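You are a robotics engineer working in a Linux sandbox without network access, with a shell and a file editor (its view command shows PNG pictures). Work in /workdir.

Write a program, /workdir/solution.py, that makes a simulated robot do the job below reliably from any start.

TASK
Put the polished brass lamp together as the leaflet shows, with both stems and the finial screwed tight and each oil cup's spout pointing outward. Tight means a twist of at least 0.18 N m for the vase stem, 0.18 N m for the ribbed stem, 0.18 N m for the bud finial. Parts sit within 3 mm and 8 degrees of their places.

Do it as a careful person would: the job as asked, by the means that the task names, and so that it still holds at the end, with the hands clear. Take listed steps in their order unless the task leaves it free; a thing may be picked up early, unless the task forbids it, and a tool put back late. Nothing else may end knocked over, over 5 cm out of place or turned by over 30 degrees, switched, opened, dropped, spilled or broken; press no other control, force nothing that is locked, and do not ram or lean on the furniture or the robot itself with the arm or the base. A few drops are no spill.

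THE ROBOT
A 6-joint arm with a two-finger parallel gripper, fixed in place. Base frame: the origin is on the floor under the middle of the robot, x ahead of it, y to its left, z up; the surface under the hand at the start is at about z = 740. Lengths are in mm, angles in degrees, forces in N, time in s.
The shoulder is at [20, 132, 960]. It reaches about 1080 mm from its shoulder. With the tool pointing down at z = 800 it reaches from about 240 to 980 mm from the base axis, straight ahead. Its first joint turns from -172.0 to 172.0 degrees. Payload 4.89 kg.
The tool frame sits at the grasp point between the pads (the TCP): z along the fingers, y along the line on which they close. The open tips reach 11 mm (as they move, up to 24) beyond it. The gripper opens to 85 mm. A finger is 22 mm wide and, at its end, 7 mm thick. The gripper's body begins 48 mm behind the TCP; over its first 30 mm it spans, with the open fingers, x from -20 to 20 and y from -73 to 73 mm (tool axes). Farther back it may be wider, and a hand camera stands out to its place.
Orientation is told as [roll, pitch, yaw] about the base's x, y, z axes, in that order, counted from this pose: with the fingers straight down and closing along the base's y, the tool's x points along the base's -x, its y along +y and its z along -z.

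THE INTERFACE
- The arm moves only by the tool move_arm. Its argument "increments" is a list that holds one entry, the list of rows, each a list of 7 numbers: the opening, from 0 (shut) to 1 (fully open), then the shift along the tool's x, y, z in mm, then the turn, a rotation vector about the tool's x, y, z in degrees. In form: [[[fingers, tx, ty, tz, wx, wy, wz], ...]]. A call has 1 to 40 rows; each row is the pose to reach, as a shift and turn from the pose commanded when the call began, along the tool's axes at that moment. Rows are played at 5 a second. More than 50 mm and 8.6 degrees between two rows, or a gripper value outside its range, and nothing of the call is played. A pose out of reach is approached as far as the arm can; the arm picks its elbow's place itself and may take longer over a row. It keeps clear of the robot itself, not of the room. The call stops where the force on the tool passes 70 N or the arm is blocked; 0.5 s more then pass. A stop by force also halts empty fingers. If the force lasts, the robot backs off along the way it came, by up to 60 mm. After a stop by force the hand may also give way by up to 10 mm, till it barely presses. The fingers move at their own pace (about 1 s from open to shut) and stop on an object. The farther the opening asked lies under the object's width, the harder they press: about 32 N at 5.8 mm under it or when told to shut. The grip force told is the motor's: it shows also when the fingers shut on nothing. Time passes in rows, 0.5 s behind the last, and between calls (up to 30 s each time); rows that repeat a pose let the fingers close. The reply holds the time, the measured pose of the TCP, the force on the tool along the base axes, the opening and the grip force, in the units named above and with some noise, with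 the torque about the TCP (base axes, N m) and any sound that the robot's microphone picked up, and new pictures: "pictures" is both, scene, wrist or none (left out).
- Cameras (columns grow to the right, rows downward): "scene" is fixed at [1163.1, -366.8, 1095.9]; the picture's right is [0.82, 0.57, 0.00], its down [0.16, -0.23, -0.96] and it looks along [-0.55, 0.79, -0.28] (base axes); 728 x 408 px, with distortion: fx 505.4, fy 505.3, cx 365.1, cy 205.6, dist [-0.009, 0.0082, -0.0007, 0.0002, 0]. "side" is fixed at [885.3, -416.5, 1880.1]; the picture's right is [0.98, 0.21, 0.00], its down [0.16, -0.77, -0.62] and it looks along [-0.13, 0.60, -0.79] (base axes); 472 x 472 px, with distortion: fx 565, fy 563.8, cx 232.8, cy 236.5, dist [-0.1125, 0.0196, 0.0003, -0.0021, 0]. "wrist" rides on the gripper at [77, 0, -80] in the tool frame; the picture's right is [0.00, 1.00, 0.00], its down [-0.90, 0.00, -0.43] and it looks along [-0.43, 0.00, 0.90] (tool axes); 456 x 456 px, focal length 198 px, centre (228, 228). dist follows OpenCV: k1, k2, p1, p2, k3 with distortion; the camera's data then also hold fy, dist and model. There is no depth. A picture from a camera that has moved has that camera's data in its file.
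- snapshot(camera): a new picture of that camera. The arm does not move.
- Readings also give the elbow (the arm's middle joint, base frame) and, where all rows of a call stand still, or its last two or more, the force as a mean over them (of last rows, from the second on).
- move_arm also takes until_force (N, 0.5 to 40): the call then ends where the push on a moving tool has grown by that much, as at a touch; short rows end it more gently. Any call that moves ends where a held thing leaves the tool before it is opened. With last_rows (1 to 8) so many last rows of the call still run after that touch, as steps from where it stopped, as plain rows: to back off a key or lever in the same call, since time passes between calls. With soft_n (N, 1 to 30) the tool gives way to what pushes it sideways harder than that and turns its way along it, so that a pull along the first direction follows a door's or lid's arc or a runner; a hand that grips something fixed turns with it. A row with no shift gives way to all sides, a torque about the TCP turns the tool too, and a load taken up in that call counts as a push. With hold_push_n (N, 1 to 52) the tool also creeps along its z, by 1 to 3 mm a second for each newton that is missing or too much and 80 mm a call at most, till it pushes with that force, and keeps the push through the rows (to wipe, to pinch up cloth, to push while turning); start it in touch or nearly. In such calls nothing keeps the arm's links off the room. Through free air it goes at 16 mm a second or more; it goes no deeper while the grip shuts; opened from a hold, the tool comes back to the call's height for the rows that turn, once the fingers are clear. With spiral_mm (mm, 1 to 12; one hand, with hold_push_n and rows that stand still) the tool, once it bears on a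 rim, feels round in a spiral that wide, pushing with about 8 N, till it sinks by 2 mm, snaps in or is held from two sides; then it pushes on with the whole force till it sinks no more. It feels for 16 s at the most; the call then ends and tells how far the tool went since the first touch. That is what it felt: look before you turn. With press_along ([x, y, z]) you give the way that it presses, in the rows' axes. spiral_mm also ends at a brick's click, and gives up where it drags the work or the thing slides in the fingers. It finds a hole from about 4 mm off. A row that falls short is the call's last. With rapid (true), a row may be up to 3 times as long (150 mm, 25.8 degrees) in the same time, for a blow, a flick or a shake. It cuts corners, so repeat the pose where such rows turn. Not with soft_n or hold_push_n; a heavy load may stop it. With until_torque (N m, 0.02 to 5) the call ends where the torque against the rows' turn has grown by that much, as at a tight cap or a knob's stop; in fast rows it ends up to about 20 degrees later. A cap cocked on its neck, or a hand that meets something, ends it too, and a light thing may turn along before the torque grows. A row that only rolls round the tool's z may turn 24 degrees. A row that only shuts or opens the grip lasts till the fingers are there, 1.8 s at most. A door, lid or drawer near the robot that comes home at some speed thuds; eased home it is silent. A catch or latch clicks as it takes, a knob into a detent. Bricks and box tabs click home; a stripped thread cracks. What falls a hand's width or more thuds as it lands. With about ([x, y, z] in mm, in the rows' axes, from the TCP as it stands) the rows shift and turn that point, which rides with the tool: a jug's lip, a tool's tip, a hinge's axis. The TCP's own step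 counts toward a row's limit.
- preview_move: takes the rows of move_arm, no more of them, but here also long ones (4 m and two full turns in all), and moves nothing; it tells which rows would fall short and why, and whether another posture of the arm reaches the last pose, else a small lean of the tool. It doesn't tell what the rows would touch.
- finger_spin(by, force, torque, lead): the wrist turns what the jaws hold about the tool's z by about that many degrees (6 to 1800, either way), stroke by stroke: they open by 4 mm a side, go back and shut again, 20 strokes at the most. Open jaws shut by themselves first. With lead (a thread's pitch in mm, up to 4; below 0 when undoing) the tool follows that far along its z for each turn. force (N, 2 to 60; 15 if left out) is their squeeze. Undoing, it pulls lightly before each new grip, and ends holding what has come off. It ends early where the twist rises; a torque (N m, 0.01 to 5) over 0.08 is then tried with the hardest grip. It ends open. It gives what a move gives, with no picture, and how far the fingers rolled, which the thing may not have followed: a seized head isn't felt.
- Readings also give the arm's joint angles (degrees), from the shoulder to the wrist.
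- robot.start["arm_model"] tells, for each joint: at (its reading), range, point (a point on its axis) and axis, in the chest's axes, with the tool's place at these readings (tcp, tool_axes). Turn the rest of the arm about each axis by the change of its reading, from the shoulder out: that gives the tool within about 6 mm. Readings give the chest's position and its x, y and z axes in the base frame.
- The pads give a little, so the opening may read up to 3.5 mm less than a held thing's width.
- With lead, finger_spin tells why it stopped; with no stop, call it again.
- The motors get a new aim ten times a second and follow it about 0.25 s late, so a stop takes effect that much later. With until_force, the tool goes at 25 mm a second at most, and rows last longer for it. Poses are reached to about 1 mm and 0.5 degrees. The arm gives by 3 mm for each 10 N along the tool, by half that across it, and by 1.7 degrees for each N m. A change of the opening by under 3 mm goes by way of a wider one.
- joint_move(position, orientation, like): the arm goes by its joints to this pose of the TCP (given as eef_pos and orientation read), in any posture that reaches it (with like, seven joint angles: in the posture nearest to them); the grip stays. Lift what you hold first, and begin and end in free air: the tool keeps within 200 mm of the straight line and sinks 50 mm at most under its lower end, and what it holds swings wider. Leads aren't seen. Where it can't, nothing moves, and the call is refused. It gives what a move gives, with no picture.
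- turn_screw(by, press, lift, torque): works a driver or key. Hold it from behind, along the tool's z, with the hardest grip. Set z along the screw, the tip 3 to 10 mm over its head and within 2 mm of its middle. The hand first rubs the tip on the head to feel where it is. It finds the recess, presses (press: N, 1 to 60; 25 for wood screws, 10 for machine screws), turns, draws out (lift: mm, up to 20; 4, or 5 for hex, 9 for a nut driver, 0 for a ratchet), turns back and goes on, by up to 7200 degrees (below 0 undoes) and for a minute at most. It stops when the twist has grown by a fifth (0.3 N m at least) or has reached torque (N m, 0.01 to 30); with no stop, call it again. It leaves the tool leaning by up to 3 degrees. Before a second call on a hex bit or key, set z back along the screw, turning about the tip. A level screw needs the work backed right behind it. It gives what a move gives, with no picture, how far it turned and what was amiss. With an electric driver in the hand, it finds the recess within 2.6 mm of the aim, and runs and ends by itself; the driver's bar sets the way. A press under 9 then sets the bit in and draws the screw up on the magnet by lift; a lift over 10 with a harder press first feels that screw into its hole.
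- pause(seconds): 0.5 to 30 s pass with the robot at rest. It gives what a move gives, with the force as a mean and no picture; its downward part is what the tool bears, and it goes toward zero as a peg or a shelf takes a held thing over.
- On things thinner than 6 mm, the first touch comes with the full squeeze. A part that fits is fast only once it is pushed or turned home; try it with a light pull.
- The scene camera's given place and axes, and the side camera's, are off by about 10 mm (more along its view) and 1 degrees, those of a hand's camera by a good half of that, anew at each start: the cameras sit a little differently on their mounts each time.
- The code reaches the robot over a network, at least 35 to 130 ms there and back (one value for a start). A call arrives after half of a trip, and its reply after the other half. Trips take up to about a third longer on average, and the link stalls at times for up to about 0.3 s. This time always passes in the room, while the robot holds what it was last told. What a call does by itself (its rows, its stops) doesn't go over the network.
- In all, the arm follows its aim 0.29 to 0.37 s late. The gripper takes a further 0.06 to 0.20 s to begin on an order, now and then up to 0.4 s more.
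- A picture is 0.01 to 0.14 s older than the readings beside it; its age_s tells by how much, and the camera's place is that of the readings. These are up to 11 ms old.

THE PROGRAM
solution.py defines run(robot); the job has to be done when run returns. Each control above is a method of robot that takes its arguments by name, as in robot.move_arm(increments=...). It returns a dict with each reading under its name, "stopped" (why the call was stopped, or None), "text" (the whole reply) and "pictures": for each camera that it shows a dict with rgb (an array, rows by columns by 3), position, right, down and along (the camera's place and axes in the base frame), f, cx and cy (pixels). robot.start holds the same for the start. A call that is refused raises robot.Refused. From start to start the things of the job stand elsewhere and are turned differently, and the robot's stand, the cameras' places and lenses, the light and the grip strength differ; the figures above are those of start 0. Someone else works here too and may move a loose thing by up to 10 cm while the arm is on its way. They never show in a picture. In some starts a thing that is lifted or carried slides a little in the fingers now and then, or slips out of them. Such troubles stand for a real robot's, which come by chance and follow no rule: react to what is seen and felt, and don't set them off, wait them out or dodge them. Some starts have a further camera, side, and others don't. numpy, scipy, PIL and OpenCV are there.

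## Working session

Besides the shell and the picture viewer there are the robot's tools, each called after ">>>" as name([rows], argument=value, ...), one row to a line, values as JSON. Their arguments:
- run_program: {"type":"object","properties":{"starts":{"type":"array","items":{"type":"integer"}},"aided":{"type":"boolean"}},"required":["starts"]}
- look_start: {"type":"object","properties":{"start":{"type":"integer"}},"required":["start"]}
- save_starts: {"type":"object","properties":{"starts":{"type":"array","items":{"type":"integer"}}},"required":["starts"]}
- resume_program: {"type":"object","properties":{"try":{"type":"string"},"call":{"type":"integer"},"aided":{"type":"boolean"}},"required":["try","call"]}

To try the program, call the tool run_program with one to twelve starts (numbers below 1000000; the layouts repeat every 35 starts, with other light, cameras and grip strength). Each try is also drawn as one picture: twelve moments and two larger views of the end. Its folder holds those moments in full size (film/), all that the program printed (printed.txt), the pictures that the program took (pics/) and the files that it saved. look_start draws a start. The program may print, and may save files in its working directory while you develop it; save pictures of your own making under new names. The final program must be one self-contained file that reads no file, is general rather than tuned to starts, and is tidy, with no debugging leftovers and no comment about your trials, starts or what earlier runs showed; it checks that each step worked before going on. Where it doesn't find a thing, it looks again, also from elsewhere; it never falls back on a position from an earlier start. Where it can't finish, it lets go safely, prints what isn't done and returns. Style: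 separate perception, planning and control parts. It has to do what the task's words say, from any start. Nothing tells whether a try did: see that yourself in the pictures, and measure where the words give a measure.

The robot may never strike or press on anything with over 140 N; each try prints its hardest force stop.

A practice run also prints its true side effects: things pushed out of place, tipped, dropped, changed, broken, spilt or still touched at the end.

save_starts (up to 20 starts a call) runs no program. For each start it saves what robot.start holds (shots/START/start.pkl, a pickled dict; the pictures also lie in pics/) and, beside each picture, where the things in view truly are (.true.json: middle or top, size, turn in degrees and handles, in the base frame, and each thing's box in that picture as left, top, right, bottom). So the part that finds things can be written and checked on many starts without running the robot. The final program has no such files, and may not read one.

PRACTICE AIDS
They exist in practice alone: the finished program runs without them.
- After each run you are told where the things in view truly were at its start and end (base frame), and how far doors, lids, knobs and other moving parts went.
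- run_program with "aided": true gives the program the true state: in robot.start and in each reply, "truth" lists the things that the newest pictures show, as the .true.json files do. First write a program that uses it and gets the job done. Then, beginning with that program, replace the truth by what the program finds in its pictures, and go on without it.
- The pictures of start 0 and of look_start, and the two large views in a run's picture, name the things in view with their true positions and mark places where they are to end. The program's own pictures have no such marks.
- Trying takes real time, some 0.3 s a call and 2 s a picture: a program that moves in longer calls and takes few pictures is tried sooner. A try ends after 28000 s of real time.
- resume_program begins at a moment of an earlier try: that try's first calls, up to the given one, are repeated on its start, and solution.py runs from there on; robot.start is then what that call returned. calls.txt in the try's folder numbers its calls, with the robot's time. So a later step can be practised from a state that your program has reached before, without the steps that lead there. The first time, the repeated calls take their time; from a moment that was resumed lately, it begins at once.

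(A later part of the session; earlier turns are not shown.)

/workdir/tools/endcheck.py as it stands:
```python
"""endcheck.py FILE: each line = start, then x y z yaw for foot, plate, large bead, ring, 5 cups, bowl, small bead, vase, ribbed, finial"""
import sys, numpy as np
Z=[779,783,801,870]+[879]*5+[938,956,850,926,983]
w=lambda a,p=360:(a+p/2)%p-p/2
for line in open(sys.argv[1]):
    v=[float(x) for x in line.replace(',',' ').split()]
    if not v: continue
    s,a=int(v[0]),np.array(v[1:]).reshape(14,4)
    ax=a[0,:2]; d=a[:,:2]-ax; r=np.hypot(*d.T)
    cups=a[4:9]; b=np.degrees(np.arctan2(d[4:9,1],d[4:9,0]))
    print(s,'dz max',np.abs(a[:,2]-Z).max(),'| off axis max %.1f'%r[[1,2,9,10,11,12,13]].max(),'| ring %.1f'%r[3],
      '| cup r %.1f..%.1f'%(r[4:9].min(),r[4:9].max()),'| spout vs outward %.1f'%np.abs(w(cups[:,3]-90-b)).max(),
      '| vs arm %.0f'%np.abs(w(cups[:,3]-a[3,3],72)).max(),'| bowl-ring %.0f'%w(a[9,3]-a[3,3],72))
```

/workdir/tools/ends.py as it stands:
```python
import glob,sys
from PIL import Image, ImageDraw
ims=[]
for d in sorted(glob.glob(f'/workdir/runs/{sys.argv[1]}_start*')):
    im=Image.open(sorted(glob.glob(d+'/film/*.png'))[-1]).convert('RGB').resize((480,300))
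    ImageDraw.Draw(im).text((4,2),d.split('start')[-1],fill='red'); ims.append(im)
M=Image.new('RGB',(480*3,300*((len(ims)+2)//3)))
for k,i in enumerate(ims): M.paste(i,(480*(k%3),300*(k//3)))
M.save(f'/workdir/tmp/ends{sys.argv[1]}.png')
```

```bash
cd /workdir && cat > tmp/end044.txt <<'EOF'
206 731 87 779 -43 732 87 783 -19 732 87 801 120 725 87 870 -92 713 154 879 -165 708 20 879 -19 787 43 879 50 662 89 879 -92 790 126 879 124 732 87 938 128 731 87 956 14 731 87 850 79 731 87 926 153 731 87 983 -170
207 585 379 779 -155 586 379 783 -67 586 379 801 94 581 384 870 -136 537 430 879 -136 655 367 879 80 596 309 879 8 619 442 879 152 523 348 879 -67 585 379 938 -58 584 379 956 47 585 379 850 -89 585 379 926 -17 585 379 983 -28
208 594 587 779 -26 594 586 783 55 594 587 801 -160 600 586 870 87 664 584 879 88 534 548 879 -56 618 653 879 159 612 518 879 16 538 631 879 -129 594 587 938 18 593 586 956 -145 594 587 850 113 594 587 926 -120 594 587 983 126
209 545 568 779 -149 545 568 783 -49 545 568 801 112 552 569 870 94 491 523 879 -50 616 572 879 93 571 503 879 20 562 637 879 165 486 606 879 -123 545 568 938 -119 545 568 956 -105 545 568 850 -81 545 568 926 -123 545 568 983 37
210 693 515 779 -38 694 515 783 -42 694 515 801 114 699 514 870 78 729 576 879 149 700 445 879 5 629 486 879 -67 646 568 879 -138 762 500 879 77 694 515 938 -62 693 514 956 138 693 515 850 11 693 515 926 73 693 514 983 -162
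211 573 558 779 -37 572 558 783 148 572 559 801 -144 574 551 870 19 516 516 879 -53 595 491 879 20 515 598 879 -125 643 559 879 91 592 625 879 163 573 558 938 23 573 558 956 37 573 558 850 -100 573 558 926 109 573 558 983 24
212 719 509 779 -106 719 509 783 85 719 509 801 -123 719 503 870 7 670 560 879 -137 752 570 879 151 655 478 879 -64 728 439 879 6 788 496 879 79 718 509 938 -60 718 508 956 -134 719 509 850 99 719 509 926 -68 719 509 983 -172
213 642 512 779 -144 642 513 783 -57 642 512 801 35 637 509 870 -57 583 475 879 -57 589 557 879 -130 660 444 879 15 668 578 879 157 713 508 879 87 643 512 938 160 642 512 956 -141 642 512 850 -63 642 512 926 176 642 512 983 -27
214 597 467 779 -156 597 467 783 -52 596 467 801 6 603 467 870 84 666 460 879 84 612 398 879 12 544 515 879 -132 536 432 879 -60 625 531 879 156 597 466 938 87 597 467 956 -7 597 467 850 -177 597 467 926 -179 597 467 983 126
215 705 526 779 -38 705 526 783 -49 704 525 801 24 708 531 870 155 644 491 879 -61 734 589 879 155 775 517 879 83 653 573 879 -132 719 456 879 12 705 525 938 -129 704 525 956 57 705 526 850 -136 705 526 926 -16 705 526 983 18
216 561 553 779 -43 561 554 783 31 560 554 801 -80 555 550 870 -56 505 597 879 -128 584 620 879 160 631 551 879 88 502 514 879 -56 580 486 879 17 561 552 938 -126 561 553 956 -79 561 553 850 66 561 553 926 -109 561 553 983 100
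217 582 -281 779 141 582 -281 783 -124 582 -281 801 -41 578 -277 870 -135 593 -351 879 8 533 -231 879 -134 519 -313 879 -62 652 -292 879 81 614 -218 879 152 583 -281 938 155 583 -281 956 41 582 -281 850 34 582 -281 926 -106 582 -281 983 42
EOF
python tools/endcheck.py tmp/end044.txt; python tools/ends.py 044; python tools/ends.py 042
```

```text
206 dz max 0.0 | off axis max 1.0 | ring 6.0 | cup r 69.0..71.2 | spout vs outward 1.8 | vs arm 2 | bowl-ring 4
207 dz max 0.0 | off axis max 1.0 | ring 6.4 | cup r 69.3..71.6 | spout vs outward 3.6 | vs arm 3 | bowl-ring 6
208 dz max 0.0 | off axis max 1.4 | ring 6.1 | cup r 70.1..71.6 | spout vs outward 1.4 | vs arm 1 | bowl-ring 3
209 dz max 0.0 | off axis max 0.0 | ring 7.1 | cup r 70.0..71.1 | spout vs outward 1.8 | vs arm 2 | bowl-ring 3
210 dz max 0.0 | off axis max 1.0 | ring 6.1 | cup r 70.3..70.8 | spout vs outward 1.4 | vs arm 1 | bowl-ring 4
211 dz max 0.0 | off axis max 1.4 | ring 7.1 | cup r 69.6..70.8 | spout vs outward 1.8 | vs arm 1 | bowl-ring 4
212 dz max 0.0 | off axis max 1.4 | ring 6.0 | cup r 69.4..71.1 | spout vs outward 1.3 | vs arm 1 | bowl-ring 5
213 dz max 0.0 | off axis max 1.0 | ring 5.8 | cup r 69.5..71.1 | spout vs outward 1.5 | vs arm 2 | bowl-ring 1
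214 dz max 0.0 | off axis max 1.0 | ring 6.0 | cup r 69.4..71.5 | spout vs outward 0.4 | vs arm 0 | bowl-ring 3
215 dz max 0.0 | off axis max 1.4 | ring 5.8 | cup r 69.4..71.4 | spout vs outward 0.8 | vs arm 1 | bowl-ring 4
216 dz max 0.0 | off axis max 1.4 | ring 6.7 | cup r 69.6..71.2 | spout vs outward 1.2 | vs arm 1 | bowl-ring 2
217 dz max 0.0 | off axis max 1.0 | ring 5.7 | cup r 70.0..70.9 | spout vs outward 1.6 | vs arm 1 | bowl-ring 2
```

View /workdir/tmp/ends044.png

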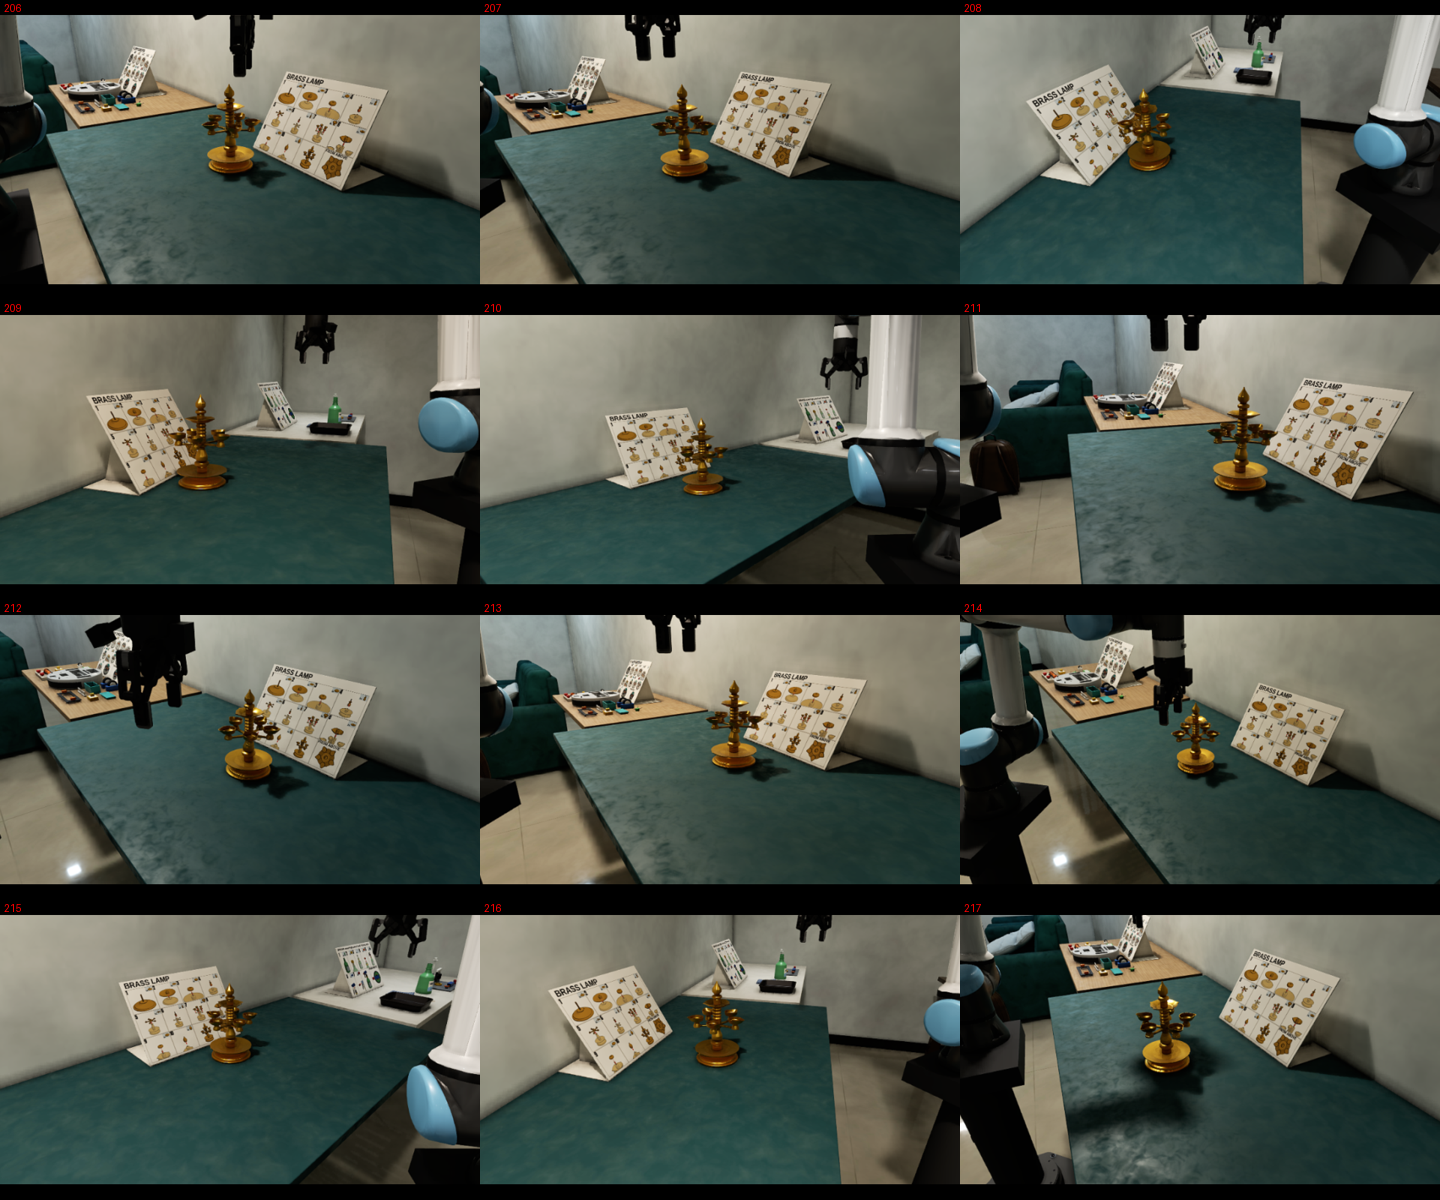

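>>> run_program(starts=[218,219,220,221,222,223,224,225,226,227,228,229])

```text
start 218: the program ran to its end; ended at 1206 s after 390 calls; force stops 0; side effects: none; picture: runs/045_start218/film.png
truly, at the start (base frame, mm): lamp foot middle [635.0, 455.0, 779.0], turned 4.0 degrees; drip plate middle [322.0, 496.0, 751.0], turned 120.0 degrees; large bead middle [250.0, 626.0, 747.0], turned -168.0 degrees; five-armed ring middle [490.0, 655.0, 751.0], turned -30.0 degrees; oil cup middle [448.0, 402.0, 754.0], turned -109.0 degrees; oil cup middle [520.0, 257.0, 754.0], turned 138.0 degrees; oil cup middle [934.0, 333.0, 754.0], turned 42.0 degrees; oil cup middle [911.0, 106.0, 754.0], turned -150.0 degrees; oil cup middle [881.0, 239.0, 754.0], turned -35.0 degrees; lipped bowl middle [750.0, 46.0, 752.0], turned 138.0 degrees; small bead middle [598.0, 272.0, 746.0], turned -154.0 degrees; vase stem middle [249.0, 733.0, 781.0], turned 47.0 degrees; ribbed stem middle [413.0, 872.0, 785.0], turned 175.0 degrees; bud finial middle [663.0, 166.0, 761.0], turned 48.0 degrees
truly, at the end (base frame, mm): lamp foot middle [635.0, 455.0, 779.0], turned 3.0 degrees; drip plate middle [634.0, 455.0, 783.0], turned 100.0 degrees; large bead middle [636.0, 455.0, 801.0], turned 161.0 degrees; five-armed ring middle [629.0, 452.0, 870.0], turned -64.0 degrees; oil cup middle [572.0, 424.0, 879.0], turned -64.0 degrees; oil cup middle [668.0, 518.0, 879.0], turned 152.0 degrees; oil cup middle [704.0, 444.0, 879.0], turned 80.0 degrees; oil cup middle [586.0, 506.0, 879.0], turned -136.0 degrees; oil cup middle [644.0, 386.0, 879.0], turned 8.0 degrees; lipped bowl middle [636.0, 455.0, 938.0], turned 153.0 degrees; small bead middle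 [635.0, 455.0, 956.0], turned -145.0 degrees; vase stem middle [635.0, 455.0, 850.0], turned -20.0 degrees; ribbed stem middle [635.0, 455.0, 926.0], turned 124.0 degrees; bud finial middle [635.0, 455.0, 983.0], turned 38.0 degrees
The vase stem is screwed down to 0.50 N m.
The ribbed stem is screwed down to 0.50 N m.
The bud finial is screwed down to 0.50 N m.
The lamp is together.

start 219: the program ran to its end; ended at 1689 s after 620 calls; force stops 0; side effects: none; picture: runs/045_start219/film.png
truly, at the start (base frame, mm): lamp foot middle [778.0, 463.0, 779.0], turned -46.0 degrees; drip plate middle [408.0, 438.0, 751.0], turned 146.0 degrees; large bead middle [298.0, 568.0, 747.0], turned -8.0 degrees; five-armed ring middle [608.0, 599.0, 751.0], turned -152.0 degrees; oil cup middle [698.0, 364.0, 754.0], turned -37.0 degrees; oil cup middle [787.0, 256.0, 754.0], turned -46.0 degrees; oil cup middle [1054.0, 288.0, 754.0], turned -38.0 degrees; oil cup middle [885.0, 141.0, 754.0], turned -48.0 degrees; oil cup middle [894.0, 235.0, 754.0], turned 34.0 degrees; lipped bowl middle [578.0, 285.0, 752.0], turned -2.0 degrees; small bead middle [946.0, 353.0, 746.0], turned -49.0 degrees; vase stem middle [384.0, 749.0, 781.0], turned -166.0 degrees; ribbed stem middle [455.0, 652.0, 785.0], turned -86.0 degrees; bud finial middle [827.0, 333.0, 761.0], turned 72.0 degrees
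truly, at the end (base frame, mm): lamp foot middle [759.0, 450.0, 779.0], turned -45.0 degrees; drip plate middle [759.0, 450.0, 783.0], turned 136.0 degrees; large bead middle [759.0, 451.0, 801.0], turned -42.0 degrees; five-armed ring middle [755.0, 455.0, 870.0], turned -139.0 degrees; oil cup middle [694.0, 423.0, 879.0], turned -66.0 degrees; oil cup middle [766.0, 380.0, 879.0], turned 5.0 degrees; oil cup middle [713.0, 504.0, 879.0], turned -138.0 degrees; oil cup middle [828.0, 435.0, 879.0], turned 77.0 degrees; oil cup middle [795.0, 511.0, 879.0], turned 149.0 degrees; lipped bowl middle [759.0, 449.0, 938.0], turned 9.0 degrees; small bead middle [758.0, 450.0, 956.0], turned -57.0 degrees; vase stem middle [759.0, 450.0, 850.0], turned 137.0 degrees; ribbed stem middle [759.0, 450.0, 926.0], turned -143.0 degrees; bud finial middle [759.0, 450.0, 983.0], turned 47.0 degrees
The vase stem is screwed down to 0.50 N m.
Looking again: the part has slipped in the fingers, or out of them
The ribbed stem is screwed down to 0.50 N m.
Looking again: the part has slipped in the fingers, or out of them
Looking again: the part has slipped in the fingers, or out of them
Looking again: the oil cup is not under the hand
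Looking again: the oil cup is not under the hand
The bud finial is screwed down to 0.50 N m.
The lamp is together.

start 220: the program ran to its end; ended at 1280 s after 396 calls; force stops 0; side effects: none; picture: runs/045_start220/film.png
truly, at the start (base frame, mm): lamp foot middle [349.0, 468.0, 779.0], turned -142.0 degrees; drip plate middle [504.0, 363.0, 751.0], turned -43.0 degrees; large bead middle [290.0, 784.0, 747.0], turned 0.0 degrees; five-armed ring middle [577.0, 552.0, 751.0], turned -49.0 degrees; oil cup middle [799.0, 609.0, 754.0], turned -148.0 degrees; oil cup middle [1042.0, 244.0, 754.0], turned 179.0 degrees; oil cup middle [842.0, 395.0, 754.0], turned -89.0 degrees; oil cup middle [799.0, 206.0, 754.0], turned 29.0 degrees; oil cup middle [726.0, 328.0, 754.0], turned 111.0 degrees; lipped bowl middle [572.0, 214.0, 752.0], turned 47.0 degrees; small bead middle [814.0, 315.0, 746.0], turned 67.0 degrees; vase stem middle [431.0, 614.0, 781.0], turned -93.0 degrees; ribbed stem middle [407.0, 704.0, 785.0], turned 179.0 degrees; bud finial middle [879.0, 457.0, 761.0], turned 154.0 degrees
truly, at the end (base frame, mm): lamp foot middle [349.0, 468.0, 779.0], turned -142.0 degrees; drip plate middle [349.0, 468.0, 783.0], turned -35.0 degrees; large bead middle [349.0, 468.0, 801.0], turned -20.0 degrees; five-armed ring middle [345.0, 464.0, 870.0], turned -46.0 degrees; oil cup middle [287.0, 502.0, 879.0], turned -118.0 degrees; oil cup middle [362.0, 538.0, 879.0], turned 170.0 degrees; oil cup middle [299.0, 419.0, 879.0], turned -46.0 degrees; oil cup middle [419.0, 478.0, 879.0], turned 98.0 degrees; oil cup middle [381.0, 405.0, 879.0], turned 25.0 degrees; lipped bowl middle [350.0, 468.0, 938.0], turned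 102.0 degrees; small bead middle [350.0, 469.0, 956.0], turned 97.0 degrees; vase stem middle [349.0, 468.0, 850.0], turned -123.0 degrees; ribbed stem middle [349.0, 468.0, 926.0], turned 141.0 degrees; bud finial middle [349.0, 468.0, 983.0], turned 148.0 degrees
Looking again: the drip plate is not under the hand
The vase stem is screwed down to 0.50 N m.
The ribbed stem is screwed down to 0.50 N m.
The bud finial is screwed down to 0.50 N m.
The lamp is together.

start 221: the program ran to its end; ended at 1505 s after 432 calls; force stops 0; side effects: none; picture: runs/045_start221/film.png
truly, at the start (base frame, mm): lamp foot middle [469.0, 282.0, 779.0], turned 106.0 degrees; drip plate middle [409.0, 541.0, 751.0], turned 55.0 degrees; large bead middle [356.0, 859.0, 747.0], turned 44.0 degrees; five-armed ring middle [546.0, 656.0, 751.0], turned -45.0 degrees; oil cup middle [623.0, 376.0, 754.0], turned 166.0 degrees; oil cup middle [549.0, 429.0, 754.0], turned -43.0 degrees; oil cup middle [929.0, 279.0, 754.0], turned -7.0 degrees; oil cup middle [735.0, 256.0, 754.0], turned -83.0 degrees; oil cup middle [585.0, 170.0, 754.0], turned -172.0 degrees; lipped bowl middle [830.0, 67.0, 752.0], turned -21.0 degrees; small bead middle [725.0, 35.0, 746.0], turned -130.0 degrees; vase stem middle [322.0, 357.0, 781.0], turned -49.0 degrees; ribbed stem middle [285.0, 642.0, 785.0], turned 74.0 degrees; bud finial middle [670.0, 453.0, 761.0], turned 53.0 degrees
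truly, at the end (base frame, mm): lamp foot middle [469.0, 282.0, 779.0], turned 105.0 degrees; drip plate middle [469.0, 282.0, 783.0], turned 31.0 degrees; large bead middle [470.0, 282.0, 801.0], turned 3.0 degrees; five-armed ring middle [463.0, 280.0, 870.0], turned -77.0 degrees; oil cup middle [534.0, 254.0, 879.0], turned 67.0 degrees; oil cup middle [401.0, 265.0, 879.0], turned -74.0 degrees; oil cup middle [463.0, 212.0, 879.0], turned -5.0 degrees; oil cup middle [433.0, 341.0, 879.0], turned -148.0 degrees; oil cup middle [515.0, 335.0, 879.0], turned 139.0 degrees; lipped bowl middle [470.0, 283.0, 938.0], turned -5.0 degrees; small bead middle [470.0, 282.0, 956.0], turned -108.0 degrees; vase stem middle [469.0, 282.0, 850.0], turned -96.0 degrees; ribbed stem middle [469.0, 282.0, 926.0], turned 41.0 degrees; bud finial middle [469.0, 282.0, 983.0], turned -2.0 degrees
The vase stem is screwed down to 0.50 N m.
Looking again: the ribbed stem did not come to its seat
The ribbed stem is screwed down to 0.50 N m.
The bud finial is screwed down to 0.46 N m.
The lamp is together.

start 222: the program ran to its end; ended at 1240 s after 402 calls; force stops 0; side effects: none; picture: runs/045_start222/film.png
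truly, at the start (base frame, mm): lamp foot middle [745.0, 466.0, 779.0], turned 132.0 degrees; drip plate middle [388.0, 443.0, 751.0], turned 113.0 degrees; large bead middle [283.0, 769.0, 747.0], turned 95.0 degrees; five-armed ring middle [598.0, 621.0, 751.0], turned -107.0 degrees; oil cup middle [509.0, 367.0, 754.0], turned 138.0 degrees; oil cup middle [862.0, 122.0, 754.0], turned -8.0 degrees; oil cup middle [785.0, 301.0, 754.0], turned 50.0 degrees; oil cup middle [907.0, 198.0, 754.0], turned -15.0 degrees; oil cup middle [708.0, 328.0, 754.0], turned -130.0 degrees; lipped bowl middle [929.0, 367.0, 752.0], turned 177.0 degrees; small bead middle [701.0, 16.0, 746.0], turned 147.0 degrees; vase stem middle [397.0, 789.0, 781.0], turned 54.0 degrees; ribbed stem middle [448.0, 660.0, 785.0], turned 99.0 degrees; bud finial middle [616.0, 242.0, 761.0], turned -53.0 degrees
truly, at the end (base frame, mm): lamp foot middle [745.0, 467.0, 779.0], turned 132.0 degrees; drip plate middle [746.0, 466.0, 783.0], turned 103.0 degrees; large bead middle [746.0, 466.0, 801.0], turned 56.0 degrees; five-armed ring middle [742.0, 471.0, 870.0], turned -140.0 degrees; oil cup middle [783.0, 526.0, 879.0], turned 148.0 degrees; oil cup middle [751.0, 396.0, 879.0], turned 4.0 degrees; oil cup middle [814.0, 450.0, 879.0], turned 76.0 degrees; oil cup middle [700.0, 520.0, 879.0], turned -140.0 degrees; oil cup middle [680.0, 440.0, 879.0], turned -68.0 degrees; lipped bowl middle [745.0, 466.0, 938.0], turned -136.0 degrees; small bead middle [744.0, 466.0, 956.0], turned -173.0 degrees; vase stem middle [745.0, 467.0, 850.0], turned -2.0 degrees; ribbed stem middle [745.0, 467.0, 926.0], turned 48.0 degrees; bud finial middle [745.0, 467.0, 983.0], turned -81.0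 degrees
The vase stem is screwed down to 0.50 N m.
The ribbed stem is screwed down to 0.50 N m.
The bud finial is screwed down to 0.50 N m.
The lamp is together.

start 223: the program ran to its end; ended at 1477 s after 436 calls; force stops 0; side effects: none; picture: runs/045_start223/film.png
truly, at the start (base frame, mm): lamp foot middle [643.0, 507.0, 779.0], turned -66.0 degrees; drip plate middle [364.0, 546.0, 751.0], turned -37.0 degrees; large bead middle [423.0, 844.0, 747.0], turned 142.0 degrees; five-armed ring middle [492.0, 672.0, 751.0], turned -51.0 degrees; oil cup middle [482.0, 466.0, 754.0], turned 137.0 degrees; oil cup middle [778.0, 305.0, 754.0], turned -105.0 degrees; oil cup middle [924.0, 316.0, 754.0], turned 107.0 degrees; oil cup middle [804.0, 384.0, 754.0], turned -129.0 degrees; oil cup middle [1009.0, 223.0, 754.0], turned 68.0 degrees; lipped bowl middle [611.0, 271.0, 752.0], turned 165.0 degrees; small bead middle [840.0, 206.0, 746.0], turned 159.0 degrees; vase stem middle [227.0, 775.0, 781.0], turned 140.0 degrees; ribbed stem middle [235.0, 661.0, 785.0], turned -18.0 degrees; bud finial middle [850.0, 480.0, 761.0], turned -18.0 degrees
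truly, at the end (base frame, mm): lamp foot middle [643.0, 507.0, 779.0], turned -67.0 degrees; drip plate middle [643.0, 508.0, 783.0], turned -58.0 degrees; large bead middle [643.0, 508.0, 801.0], turned 114.0 degrees; five-armed ring middle [637.0, 505.0, 870.0], turned -63.0 degrees; oil cup middle [653.0, 438.0, 879.0], turned 9.0 degrees; oil cup middle [580.0, 476.0, 879.0], turned -63.0 degrees; oil cup middle [674.0, 570.0, 879.0], turned 152.0 degrees; oil cup middle [593.0, 557.0, 879.0], turned -136.0 degrees; oil cup middle [712.0, 497.0, 879.0], turned 82.0 degrees; lipped bowl middle [643.0, 508.0, 938.0], turned 152.0 degrees; small bead middle [643.0, 507.0, 956.0], turned -179.0 degrees; vase stem middle [643.0, 507.0, 850.0], turned 79.0 degrees; ribbed stem middle [643.0, 507.0, 926.0], turned -72.0 degrees; bud finial middle [643.0, 507.0, 983.0], turned -40.0 degrees
The vase stem is screwed down to 0.50 N m.
The ribbed stem is screwed down to 0.45 N m.
Looking again: the part has slipped in the fingers, or out of them
The bud finial is screwed down to 0.35 N m.
The lamp is together.

start 224: the program ran to its end; ended at 1198 s after 382 calls; force stops 0; side effects: none; picture: runs/045_start224/film.png
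truly, at the start (base frame, mm): lamp foot middle [429.0, 310.0, 779.0], turned 90.0 degrees; drip plate middle [311.0, 488.0, 751.0], turned 121.0 degrees; large bead middle [217.0, 586.0, 747.0], turned 123.0 degrees; five-armed ring middle [493.0, 662.0, 751.0], turned -54.0 degrees; oil cup middle [573.0, 405.0, 754.0], turned -150.0 degrees; oil cup middle [698.0, 317.0, 754.0], turned 121.0 degrees; oil cup middle [664.0, 239.0, 754.0], turned 66.0 degrees; oil cup middle [881.0, 315.0, 754.0], turned 47.0 degrees; oil cup middle [829.0, 180.0, 754.0], turned 144.0 degrees; lipped bowl middle [714.0, 440.0, 752.0], turned 126.0 degrees; small bead middle [811.0, 350.0, 746.0], turned -54.0 degrees; vase stem middle [275.0, 766.0, 781.0], turned 120.0 degrees; ribbed stem middle [241.0, 830.0, 785.0], turned -93.0 degrees; bud finial middle [731.0, 145.0, 761.0], turned -148.0 degrees
truly, at the end (base frame, mm): lamp foot middle [429.0, 309.0, 779.0], turned 90.0 degrees; drip plate middle [429.0, 309.0, 783.0], turned 122.0 degrees; large bead middle [430.0, 309.0, 801.0], turned 83.0 degrees; five-armed ring middle [424.0, 307.0, 870.0], turned -69.0 degrees; oil cup middle [386.0, 365.0, 879.0], turned -141.0 degrees; oil cup middle [364.0, 284.0, 879.0], turned -69.0 degrees; oil cup middle [434.0, 239.0, 879.0], turned 3.0 degrees; oil cup middle [498.0, 291.0, 879.0], turned 75.0 degrees; oil cup middle [469.0, 368.0, 879.0], turned 146.0 degrees; lipped bowl middle [430.0, 310.0, 938.0], turned 150.0 degrees; small bead middle [428.0, 309.0, 956.0], turned -44.0 degrees; vase stem middle [429.0, 309.0, 850.0], turned 57.0 degrees; ribbed stem middle [429.0, 309.0, 926.0], turned -157.0 degrees; bud finial middle [429.0, 309.0, 983.0], turned -160.0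 degrees
Looking again: the drip plate did not come to its seat
The vase stem is screwed down to 0.50 N m.
The ribbed stem is screwed down to 0.50 N m.
The bud finial is screwed down to 0.50 N m.
The lamp is together.

start 225: the program ran to its end; ended at 1210 s after 390 calls; force stops 0; side effects: none; picture: runs/045_start225/film.png
truly, at the start (base frame, mm): lamp foot middle [733.0, 408.0, 779.0], turned 137.0 degrees; drip plate middle [358.0, 438.0, 751.0], turned 65.0 degrees; large bead middle [297.0, 594.0, 747.0], turned -87.0 degrees; five-armed ring middle [457.0, 750.0, 751.0], turned -114.0 degrees; oil cup middle [556.0, 292.0, 754.0], turned 22.0 degrees; oil cup middle [641.0, 265.0, 754.0], turned 113.0 degrees; oil cup middle [841.0, 205.0, 754.0], turned -56.0 degrees; oil cup middle [560.0, 422.0, 754.0], turned 166.0 degrees; oil cup middle [555.0, 150.0, 754.0], turned 27.0 degrees; lipped bowl middle [971.0, 237.0, 752.0], turned -61.0 degrees; small bead middle [651.0, 126.0, 746.0], turned 68.0 degrees; vase stem middle [358.0, 641.0, 781.0], turned 61.0 degrees; ribbed stem middle [196.0, 488.0, 785.0], turned -25.0 degrees; bud finial middle [734.0, 48.0, 761.0], turned 77.0 degrees
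truly, at the end (base frame, mm): lamp foot middle [733.0, 408.0, 779.0], turned 137.0 degrees; drip plate middle [733.0, 408.0, 783.0], turned 45.0 degrees; large bead middle [733.0, 408.0, 801.0], turned -124.0 degrees; five-armed ring middle [729.0, 413.0, 870.0], turned -142.0 degrees; oil cup middle [735.0, 338.0, 879.0], turned 1.0 degrees; oil cup middle [689.0, 463.0, 879.0], turned -142.0 degrees; oil cup middle [667.0, 384.0, 879.0], turned -70.0 degrees; oil cup middle [773.0, 467.0, 879.0], turned 145.0 degrees; oil cup middle [801.0, 389.0, 879.0], turned 74.0 degrees; lipped bowl middle [732.0, 409.0, 938.0], turned -66.0 degrees; small bead middle [732.0, 408.0, 956.0], turned 92.0 degrees; vase stem middle [733.0, 408.0, 850.0], turned 10.0 degrees; ribbed stem middle [733.0, 408.0, 926.0], turned -88.0 degrees; bud finial middle [733.0, 408.0, 983.0], turned 73.0 degrees
The vase stem is screwed down to 0.50 N m.
The ribbed stem is screwed down to 0.50 N m.
The bud finial is screwed down to 0.46 N m.
The lamp is together.

start 226: the program ran to its end; ended at 1188 s after 336 calls; force stops 0; side effects: none; picture: runs/045_start226/film.png
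truly, at the start (base frame, mm): lamp foot middle [524.0, 574.0, 779.0], turned 2.0 degrees; drip plate middle [246.0, 551.0, 751.0], turned 151.0 degrees; large bead middle [75.0, 670.0, 747.0], turned 8.0 degrees; five-armed ring middle [361.0, 771.0, 751.0], turned 47.0 degrees; oil cup middle [466.0, 280.0, 754.0], turned 173.0 degrees; oil cup middle [574.0, 365.0, 754.0], turned 173.0 degrees; oil cup middle [595.0, 258.0, 754.0], turned 105.0 degrees; oil cup middle [470.0, 168.0, 754.0], turned 62.0 degrees; oil cup middle [747.0, 449.0, 754.0], turned -177.0 degrees; lipped bowl middle [361.0, 429.0, 752.0], turned 93.0 degrees; small bead middle [727.0, 240.0, 746.0], turned 104.0 degrees; vase stem middle [90.0, 757.0, 781.0], turned 37.0 degrees; ribbed stem middle [273.0, 865.0, 785.0], turned 154.0 degrees; bud finial middle [879.0, 255.0, 761.0], turned 34.0 degrees
truly, at the end (base frame, mm): lamp foot middle [524.0, 574.0, 779.0], turned 1.0 degrees; drip plate middle [524.0, 575.0, 783.0], turned 131.0 degrees; large bead middle [524.0, 574.0, 801.0], turned -32.0 degrees; five-armed ring middle [527.0, 569.0, 870.0], turned 20.0 degrees; oil cup middle [469.0, 531.0, 879.0], turned -52.0 degrees; oil cup middle [544.0, 642.0, 879.0], turned 164.0 degrees; oil cup middle [548.0, 509.0, 879.0], turned 20.0 degrees; oil cup middle [595.0, 577.0, 879.0], turned 92.0 degrees; oil cup middle [466.0, 614.0, 879.0], turned -124.0 degrees; lipped bowl middle [525.0, 575.0, 938.0], turned 94.0 degrees; small bead middle [525.0, 575.0, 956.0], turned 130.0 degrees; vase stem middle [524.0, 574.0, 850.0], turned -28.0 degrees; ribbed stem middle [524.0, 574.0, 926.0], turned 97.0 degrees; bud finial middle [524.0, 574.0, 983.0], turned 25.0 degrees
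The vase stem is screwed down to 0.50 N m.
The ribbed stem is screwed down to 0.50 N m.
The bud finial is screwed down to 0.50 N m.
The lamp is together.

start 227: the program ran to its end; ended at 1175 s after 352 calls; force stops 0; side effects: none; picture: runs/045_start227/film.png
truly, at the start (base frame, mm): lamp foot middle [378.0, 432.0, 779.0], turned -163.0 degrees; drip plate middle [231.0, 609.0, 751.0], turned 146.0 degrees; large bead middle [82.0, 674.0, 747.0], turned 100.0 degrees; five-armed ring middle [426.0, 807.0, 751.0], turned -38.0 degrees; oil cup middle [575.0, 611.0, 754.0], turned -171.0 degrees; oil cup middle [819.0, 423.0, 754.0], turned -148.0 degrees; oil cup middle [634.0, 294.0, 754.0], turned 98.0 degrees; oil cup middle [462.0, 643.0, 754.0], turned 178.0 degrees; oil cup middle [639.0, 414.0, 754.0], turned -79.0 degrees; lipped bowl middle [879.0, 538.0, 752.0], turned -72.0 degrees; small bead middle [909.0, 394.0, 746.0], turned -167.0 degrees; vase stem middle [344.0, 940.0, 781.0], turned 121.0 degrees; ribbed stem middle [75.0, 770.0, 785.0], turned 96.0 degrees; bud finial middle [621.0, 679.0, 761.0], turned -137.0 degrees
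truly, at the end (base frame, mm): lamp foot middle [377.0, 431.0, 779.0], turned -164.0 degrees; drip plate middle [378.0, 432.0, 783.0], turned 125.0 degrees; large bead middle [376.0, 431.0, 801.0], turned 58.0 degrees; five-armed ring middle [371.0, 427.0, 870.0], turned -56.0 degrees; oil cup middle [400.0, 497.0, 879.0], turned 160.0 degrees; oil cup middle [321.0, 474.0, 879.0], turned -127.0 degrees; oil cup middle [446.0, 429.0, 879.0], turned 88.0 degrees; oil cup middle [396.0, 363.0, 879.0], turned 16.0 degrees; oil cup middle [318.0, 391.0, 879.0], turned -56.0 degrees; lipped bowl middle [376.0, 432.0, 938.0], turned -53.0 degrees; small bead middle [376.0, 431.0, 956.0], turned -146.0 degrees; vase stem middle [377.0, 431.0, 850.0], turned 71.0 degrees; ribbed stem middle [377.0, 431.0, 926.0], turned 25.0 degrees; bud finial middle [377.0, 431.0, 983.0], turned -172.0 degrees
The vase stem is screwed down to 0.50 N m.
The ribbed stem is screwed down to 0.50 N m.
The bud finial is screwed down to 0.50 N m.
The lamp is together.

start 228: the program ran to its end; ended at 1156 s after 345 calls; force stops 0; side effects: none; picture: runs/045_start228/film.png
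truly, at the start (base frame, mm): lamp foot middle [734.0, -83.0, 779.0], turned -99.0 degrees; drip plate middle [497.0, 71.0, 751.0], turned 57.0 degrees; large bead middle [720.0, 138.0, 747.0], turned 7.0 degrees; five-armed ring middle [893.0, 258.0, 751.0], turned 120.0 degrees; oil cup middle [551.0, -219.0, 754.0], turned 109.0 degrees; oil cup middle [734.0, -412.0, 754.0], turned 36.0 degrees; oil cup middle [735.0, -310.0, 754.0], turned 13.0 degrees; oil cup middle [741.0, -221.0, 754.0], turned -160.0 degrees; oil cup middle [594.0, -129.0, 754.0], turned -23.0 degrees; lipped bowl middle [754.0, -530.0, 752.0], turned 74.0 degrees; small bead middle [851.0, -272.0, 746.0], turned 126.0 degrees; vase stem middle [437.0, 223.0, 781.0], turned 126.0 degrees; ribbed stem middle [687.0, 272.0, 785.0], turned 37.0 degrees; bud finial middle [892.0, -361.0, 761.0], turned -135.0 degrees
truly, at the end (base frame, mm): lamp foot middle [734.0, -83.0, 779.0], turned -99.0 degrees; drip plate middle [734.0, -84.0, 783.0], turned 51.0 degrees; large bead middle [733.0, -84.0, 801.0], turned -15.0 degrees; five-armed ring middle [740.0, -82.0, 870.0], turned 106.0 degrees; oil cup middle [802.0, -64.0, 879.0], turned 105.0 degrees; oil cup middle [737.0, -14.0, 879.0], turned 178.0 degrees; oil cup middle [773.0, -142.0, 879.0], turned 33.0 degrees; oil cup middle [668.0, -60.0, 879.0], turned -110.0 degrees; oil cup middle [691.0, -139.0, 879.0], turned -38.0 degrees; lipped bowl middle [735.0, -84.0, 938.0], turned 110.0 degrees; small bead middle [734.0, -84.0, 956.0], turned 136.0 degrees; vase stem middle [734.0, -83.0, 850.0], turned 75.0 degrees; ribbed stem middle [734.0, -83.0, 926.0], turned -15.0 degrees; bud finial middle [734.0, -83.0, 983.0], turned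 -153.0 degrees
The vase stem is screwed down to 0.50 N m.
The ribbed stem is screwed down to 0.50 N m.
The bud finial is screwed down to 0.43 N m.
The lamp is together.

start 229: the program ran to its end; ended at 1421 s after 476 calls; force stops 0; side effects: none; picture: runs/045_start229/film.png
truly, at the start (base frame, mm): lamp foot middle [412.0, 249.0, 779.0], turned -108.0 degrees; drip plate middle [236.0, 479.0, 751.0], turned 117.0 degrees; large bead middle [335.0, 702.0, 747.0], turned -48.0 degrees; five-armed ring middle [503.0, 714.0, 751.0], turned -48.0 degrees; oil cup middle [790.0, 21.0, 754.0], turned 8.0 degrees; oil cup middle [740.0, 394.0, 754.0], turned 70.0 degrees; oil cup middle [823.0, 106.0, 754.0], turned 55.0 degrees; oil cup middle [641.0, 349.0, 754.0], turned -28.0 degrees; oil cup middle [830.0, 337.0, 754.0], turned -144.0 degrees; lipped bowl middle [984.0, 114.0, 752.0], turned 12.0 degrees; small bead middle [703.0, 257.0, 746.0], turned -121.0 degrees; vase stem middle [404.0, 651.0, 781.0], turned 147.0 degrees; ribbed stem middle [419.0, 536.0, 785.0], turned 76.0 degrees; bud finial middle [676.0, 447.0, 761.0], turned -75.0 degrees
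truly, at the end (base frame, mm): lamp foot middle [421.0, 256.0, 779.0], turned -108.0 degrees; drip plate middle [421.0, 256.0, 783.0], turned 81.0 degrees; large bead middle [421.0, 256.0, 801.0], turned -89.0 degrees; five-armed ring middle [414.0, 255.0, 870.0], turned -75.0 degrees; oil cup middle [464.0, 311.0, 879.0], turned 141.0 degrees; oil cup middle [486.0, 232.0, 879.0], turned 69.0 degrees; oil cup middle [353.0, 238.0, 879.0], turned -75.0 degrees; oil cup middle [417.0, 186.0, 879.0], turned -3.0 degrees; oil cup middle [382.0, 315.0, 879.0], turned -148.0 degrees; lipped bowl middle [422.0, 256.0, 938.0], turned -1.0 degrees; small bead middle [420.0, 256.0, 956.0], turned -115.0 degrees; vase stem middle [421.0, 256.0, 850.0], turned 96.0 degrees; ribbed stem middle [421.0, 256.0, 926.0], turned 24.0 degrees; bud finial middle [421.0, 256.0, 983.0], turned -115.0 degrees
Looking again: the part has slipped in the fingers, or out of them
The vase stem is screwed down to 0.50 N m.
The ribbed stem is screwed down to 0.45 N m.
Looking again: the part has slipped in the fingers, or out of them
Looking again: the part has slipped in the fingers, or out of them
The bud finial is screwed down to 0.36 N m.
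The lamp is together.
```

```bash
cd /workdir && cat > tmp/end045.txt <<'EOF'
218 635 455 779 3 634 455 783 100 636 455 801 161 629 452 870 -64 572 424 879 -64 668 518 879 152 704 444 879 80 586 506 879 -136 644 386 879 8 636 455 938 153 635 455 956 -145 635 455 850 -20 635 455 926 124 635 455 983 38
219 759 450 779 -45 759 450 783 136 759 451 801 -42 755 455 870 -139 694 423 879 -66 766 380 879 5 713 504 879 -138 828 435 879 77 795 511 879 149 759 449 938 9 758 450 956 -57 759 450 850 137 759 450 926 -143 759 450 983 47
220 349 468 779 -142 349 468 783 -35 349 468 801 -20 345 464 870 -46 287 502 879 -118 362 538 879 170 299 419 879 -46 419 478 879 98 381 405 879 25 350 468 938 102 350 469 956 97 349 468 850 -123 349 468 926 141 349 468 983 148
221 469 282 779 105 469 282 783 31 470 282 801 3 463 280 870 -77 534 254 879 67 401 265 879 -74 463 212 879 -5 433 341 879 -148 515 335 879 139 470 283 938 -5 470 282 956 -108 469 282 850 -96 469 282 926 41 469 282 983 -2
222 745 467 779 132 746 466 783 103 746 466 801 56 742 471 870 -140 783 526 879 148 751 396 879 4 814 450 879 76 700 520 879 -140 680 440 879 -68 745 466 938 -136 744 466 956 -173 745 467 850 -2 745 467 926 48 745 467 983 -81
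223 643 507 779 -67 643 508 783 -58 643 508 801 114 637 505 870 -63 653 438 879 9 580 476 879 -63 674 570 879 152 593 557 879 -136 712 497 879 82 643 508 938 152 643 507 956 -179 643 507 850 79 643 507 926 -72 643 507 983 -40
224 429 309 779 90 429 309 783 122 430 309 801 83 424 307 870 -69 386 365 879 -141 364 284 879 -69 434 239 879 3 498 291 879 75 469 368 879 146 430 310 938 150 428 309 956 -44 429 309 850 57 429 309 926 -157 429 309 983 -160
225 733 408 779 137 733 408 783 45 733 408 801 -124 729 413 870 -142 735 338 879 1 689 463 879 -142 667 384 879 -70 773 467 879 145 801 389 879 74 732 409 938 -66 732 408 956 92 733 408 850 10 733 408 926 -88 733 408 983 73
226 524 574 779 1 524 575 783 131 524 574 801 -32 527 569 870 20 469 531 879 -52 544 642 879 164 548 509 879 20 595 577 879 92 466 614 879 -124 525 575 938 94 525 575 956 130 524 574 850 -28 524 574 926 97 524 574 983 25
227 377 431 779 -164 378 432 783 125 376 431 801 58 371 427 870 -56 400 497 879 160 321 474 879 -127 446 429 879 88 396 363 879 16 318 391 879 -56 376 432 938 -53 376 431 956 -146 377 431 850 71 377 431 926 25 377 431 983 -172
228 734 -83 779 -99 734 -84 783 51 733 -84 801 -15 740 -82 870 106 802 -64 879 105 737 -14 879 178 773 -142 879 33 668 -60 879 -110 691 -139 879 -38 735 -84 938 110 734 -84 956 136 734 -83 850 75 734 -83 926 -15 734 -83 983 -153
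229 421 256 779 -108 421 256 783 81 421 256 801 -89 414 255 870 -75 464 311 879 141 486 232 879 69 353 238 879 -75 417 186 879 -3 382 315 879 -148 422 256 938 -1 420 256 956 -115 421 256 850 96 421 256 926 24 421 256 983 -115
EOF
python tools/endcheck.py tmp/end045.txt; python tools/ends.py 045
```

```text
218 dz max 0.0 | off axis max 1.0 | ring 6.7 | cup r 69.6..71.1 | spout vs outward 0.9 | vs arm 0 | bowl-ring 1
219 dz max 0.0 | off axis max 1.0 | ring 6.4 | cup r 70.3..70.9 | spout vs outward 1.6 | vs arm 1 | bowl-ring 4
220 dz max 0.0 | off axis max 1.4 | ring 5.7 | cup r 70.0..71.2 | spout vs outward 1.9 | vs arm 1 | bowl-ring 4
221 dz max 0.0 | off axis max 1.4 | ring 6.3 | cup r 69.1..70.8 | spout vs outward 2.0 | vs arm 3 | bowl-ring 0
222 dz max 0.0 | off axis max 1.4 | ring 5.0 | cup r 69.5..71.3 | spout vs outward 0.8 | vs arm 0 | bowl-ring 4
223 dz max 0.0 | off axis max 1.0 | ring 6.3 | cup r 69.7..70.7 | spout vs outward 1.8 | vs arm 1 | bowl-ring -1
224 dz max 0.0 | off axis max 1.4 | ring 5.4 | cup r 69.6..71.3 | spout vs outward 1.5 | vs arm 1 | bowl-ring 3
225 dz max 0.0 | off axis max 1.4 | ring 6.4 | cup r 70.0..71.3 | spout vs outward 0.9 | vs arm 1 | bowl-ring 4
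226 dz max 0.0 | off axis max 1.4 | ring 5.8 | cup r 69.3..71.1 | spout vs outward 0.6 | vs arm 0 | bowl-ring 2
227 dz max 0.0 | off axis max 1.4 | ring 7.2 | cup r 69.0..71.3 | spout vs outward 0.8 | vs arm 1 | bowl-ring 3
228 dz max 0.0 | off axis max 1.4 | ring 6.1 | cup r 69.1..70.7 | spout vs outward 0.8 | vs arm 1 | bowl-ring 4
229 dz max 0.0 | off axis max 1.0 | ring 7.1 | cup r 69.3..70.7 | spout vs outward 1.5 | vs arm 1 | bowl-ring 2
```

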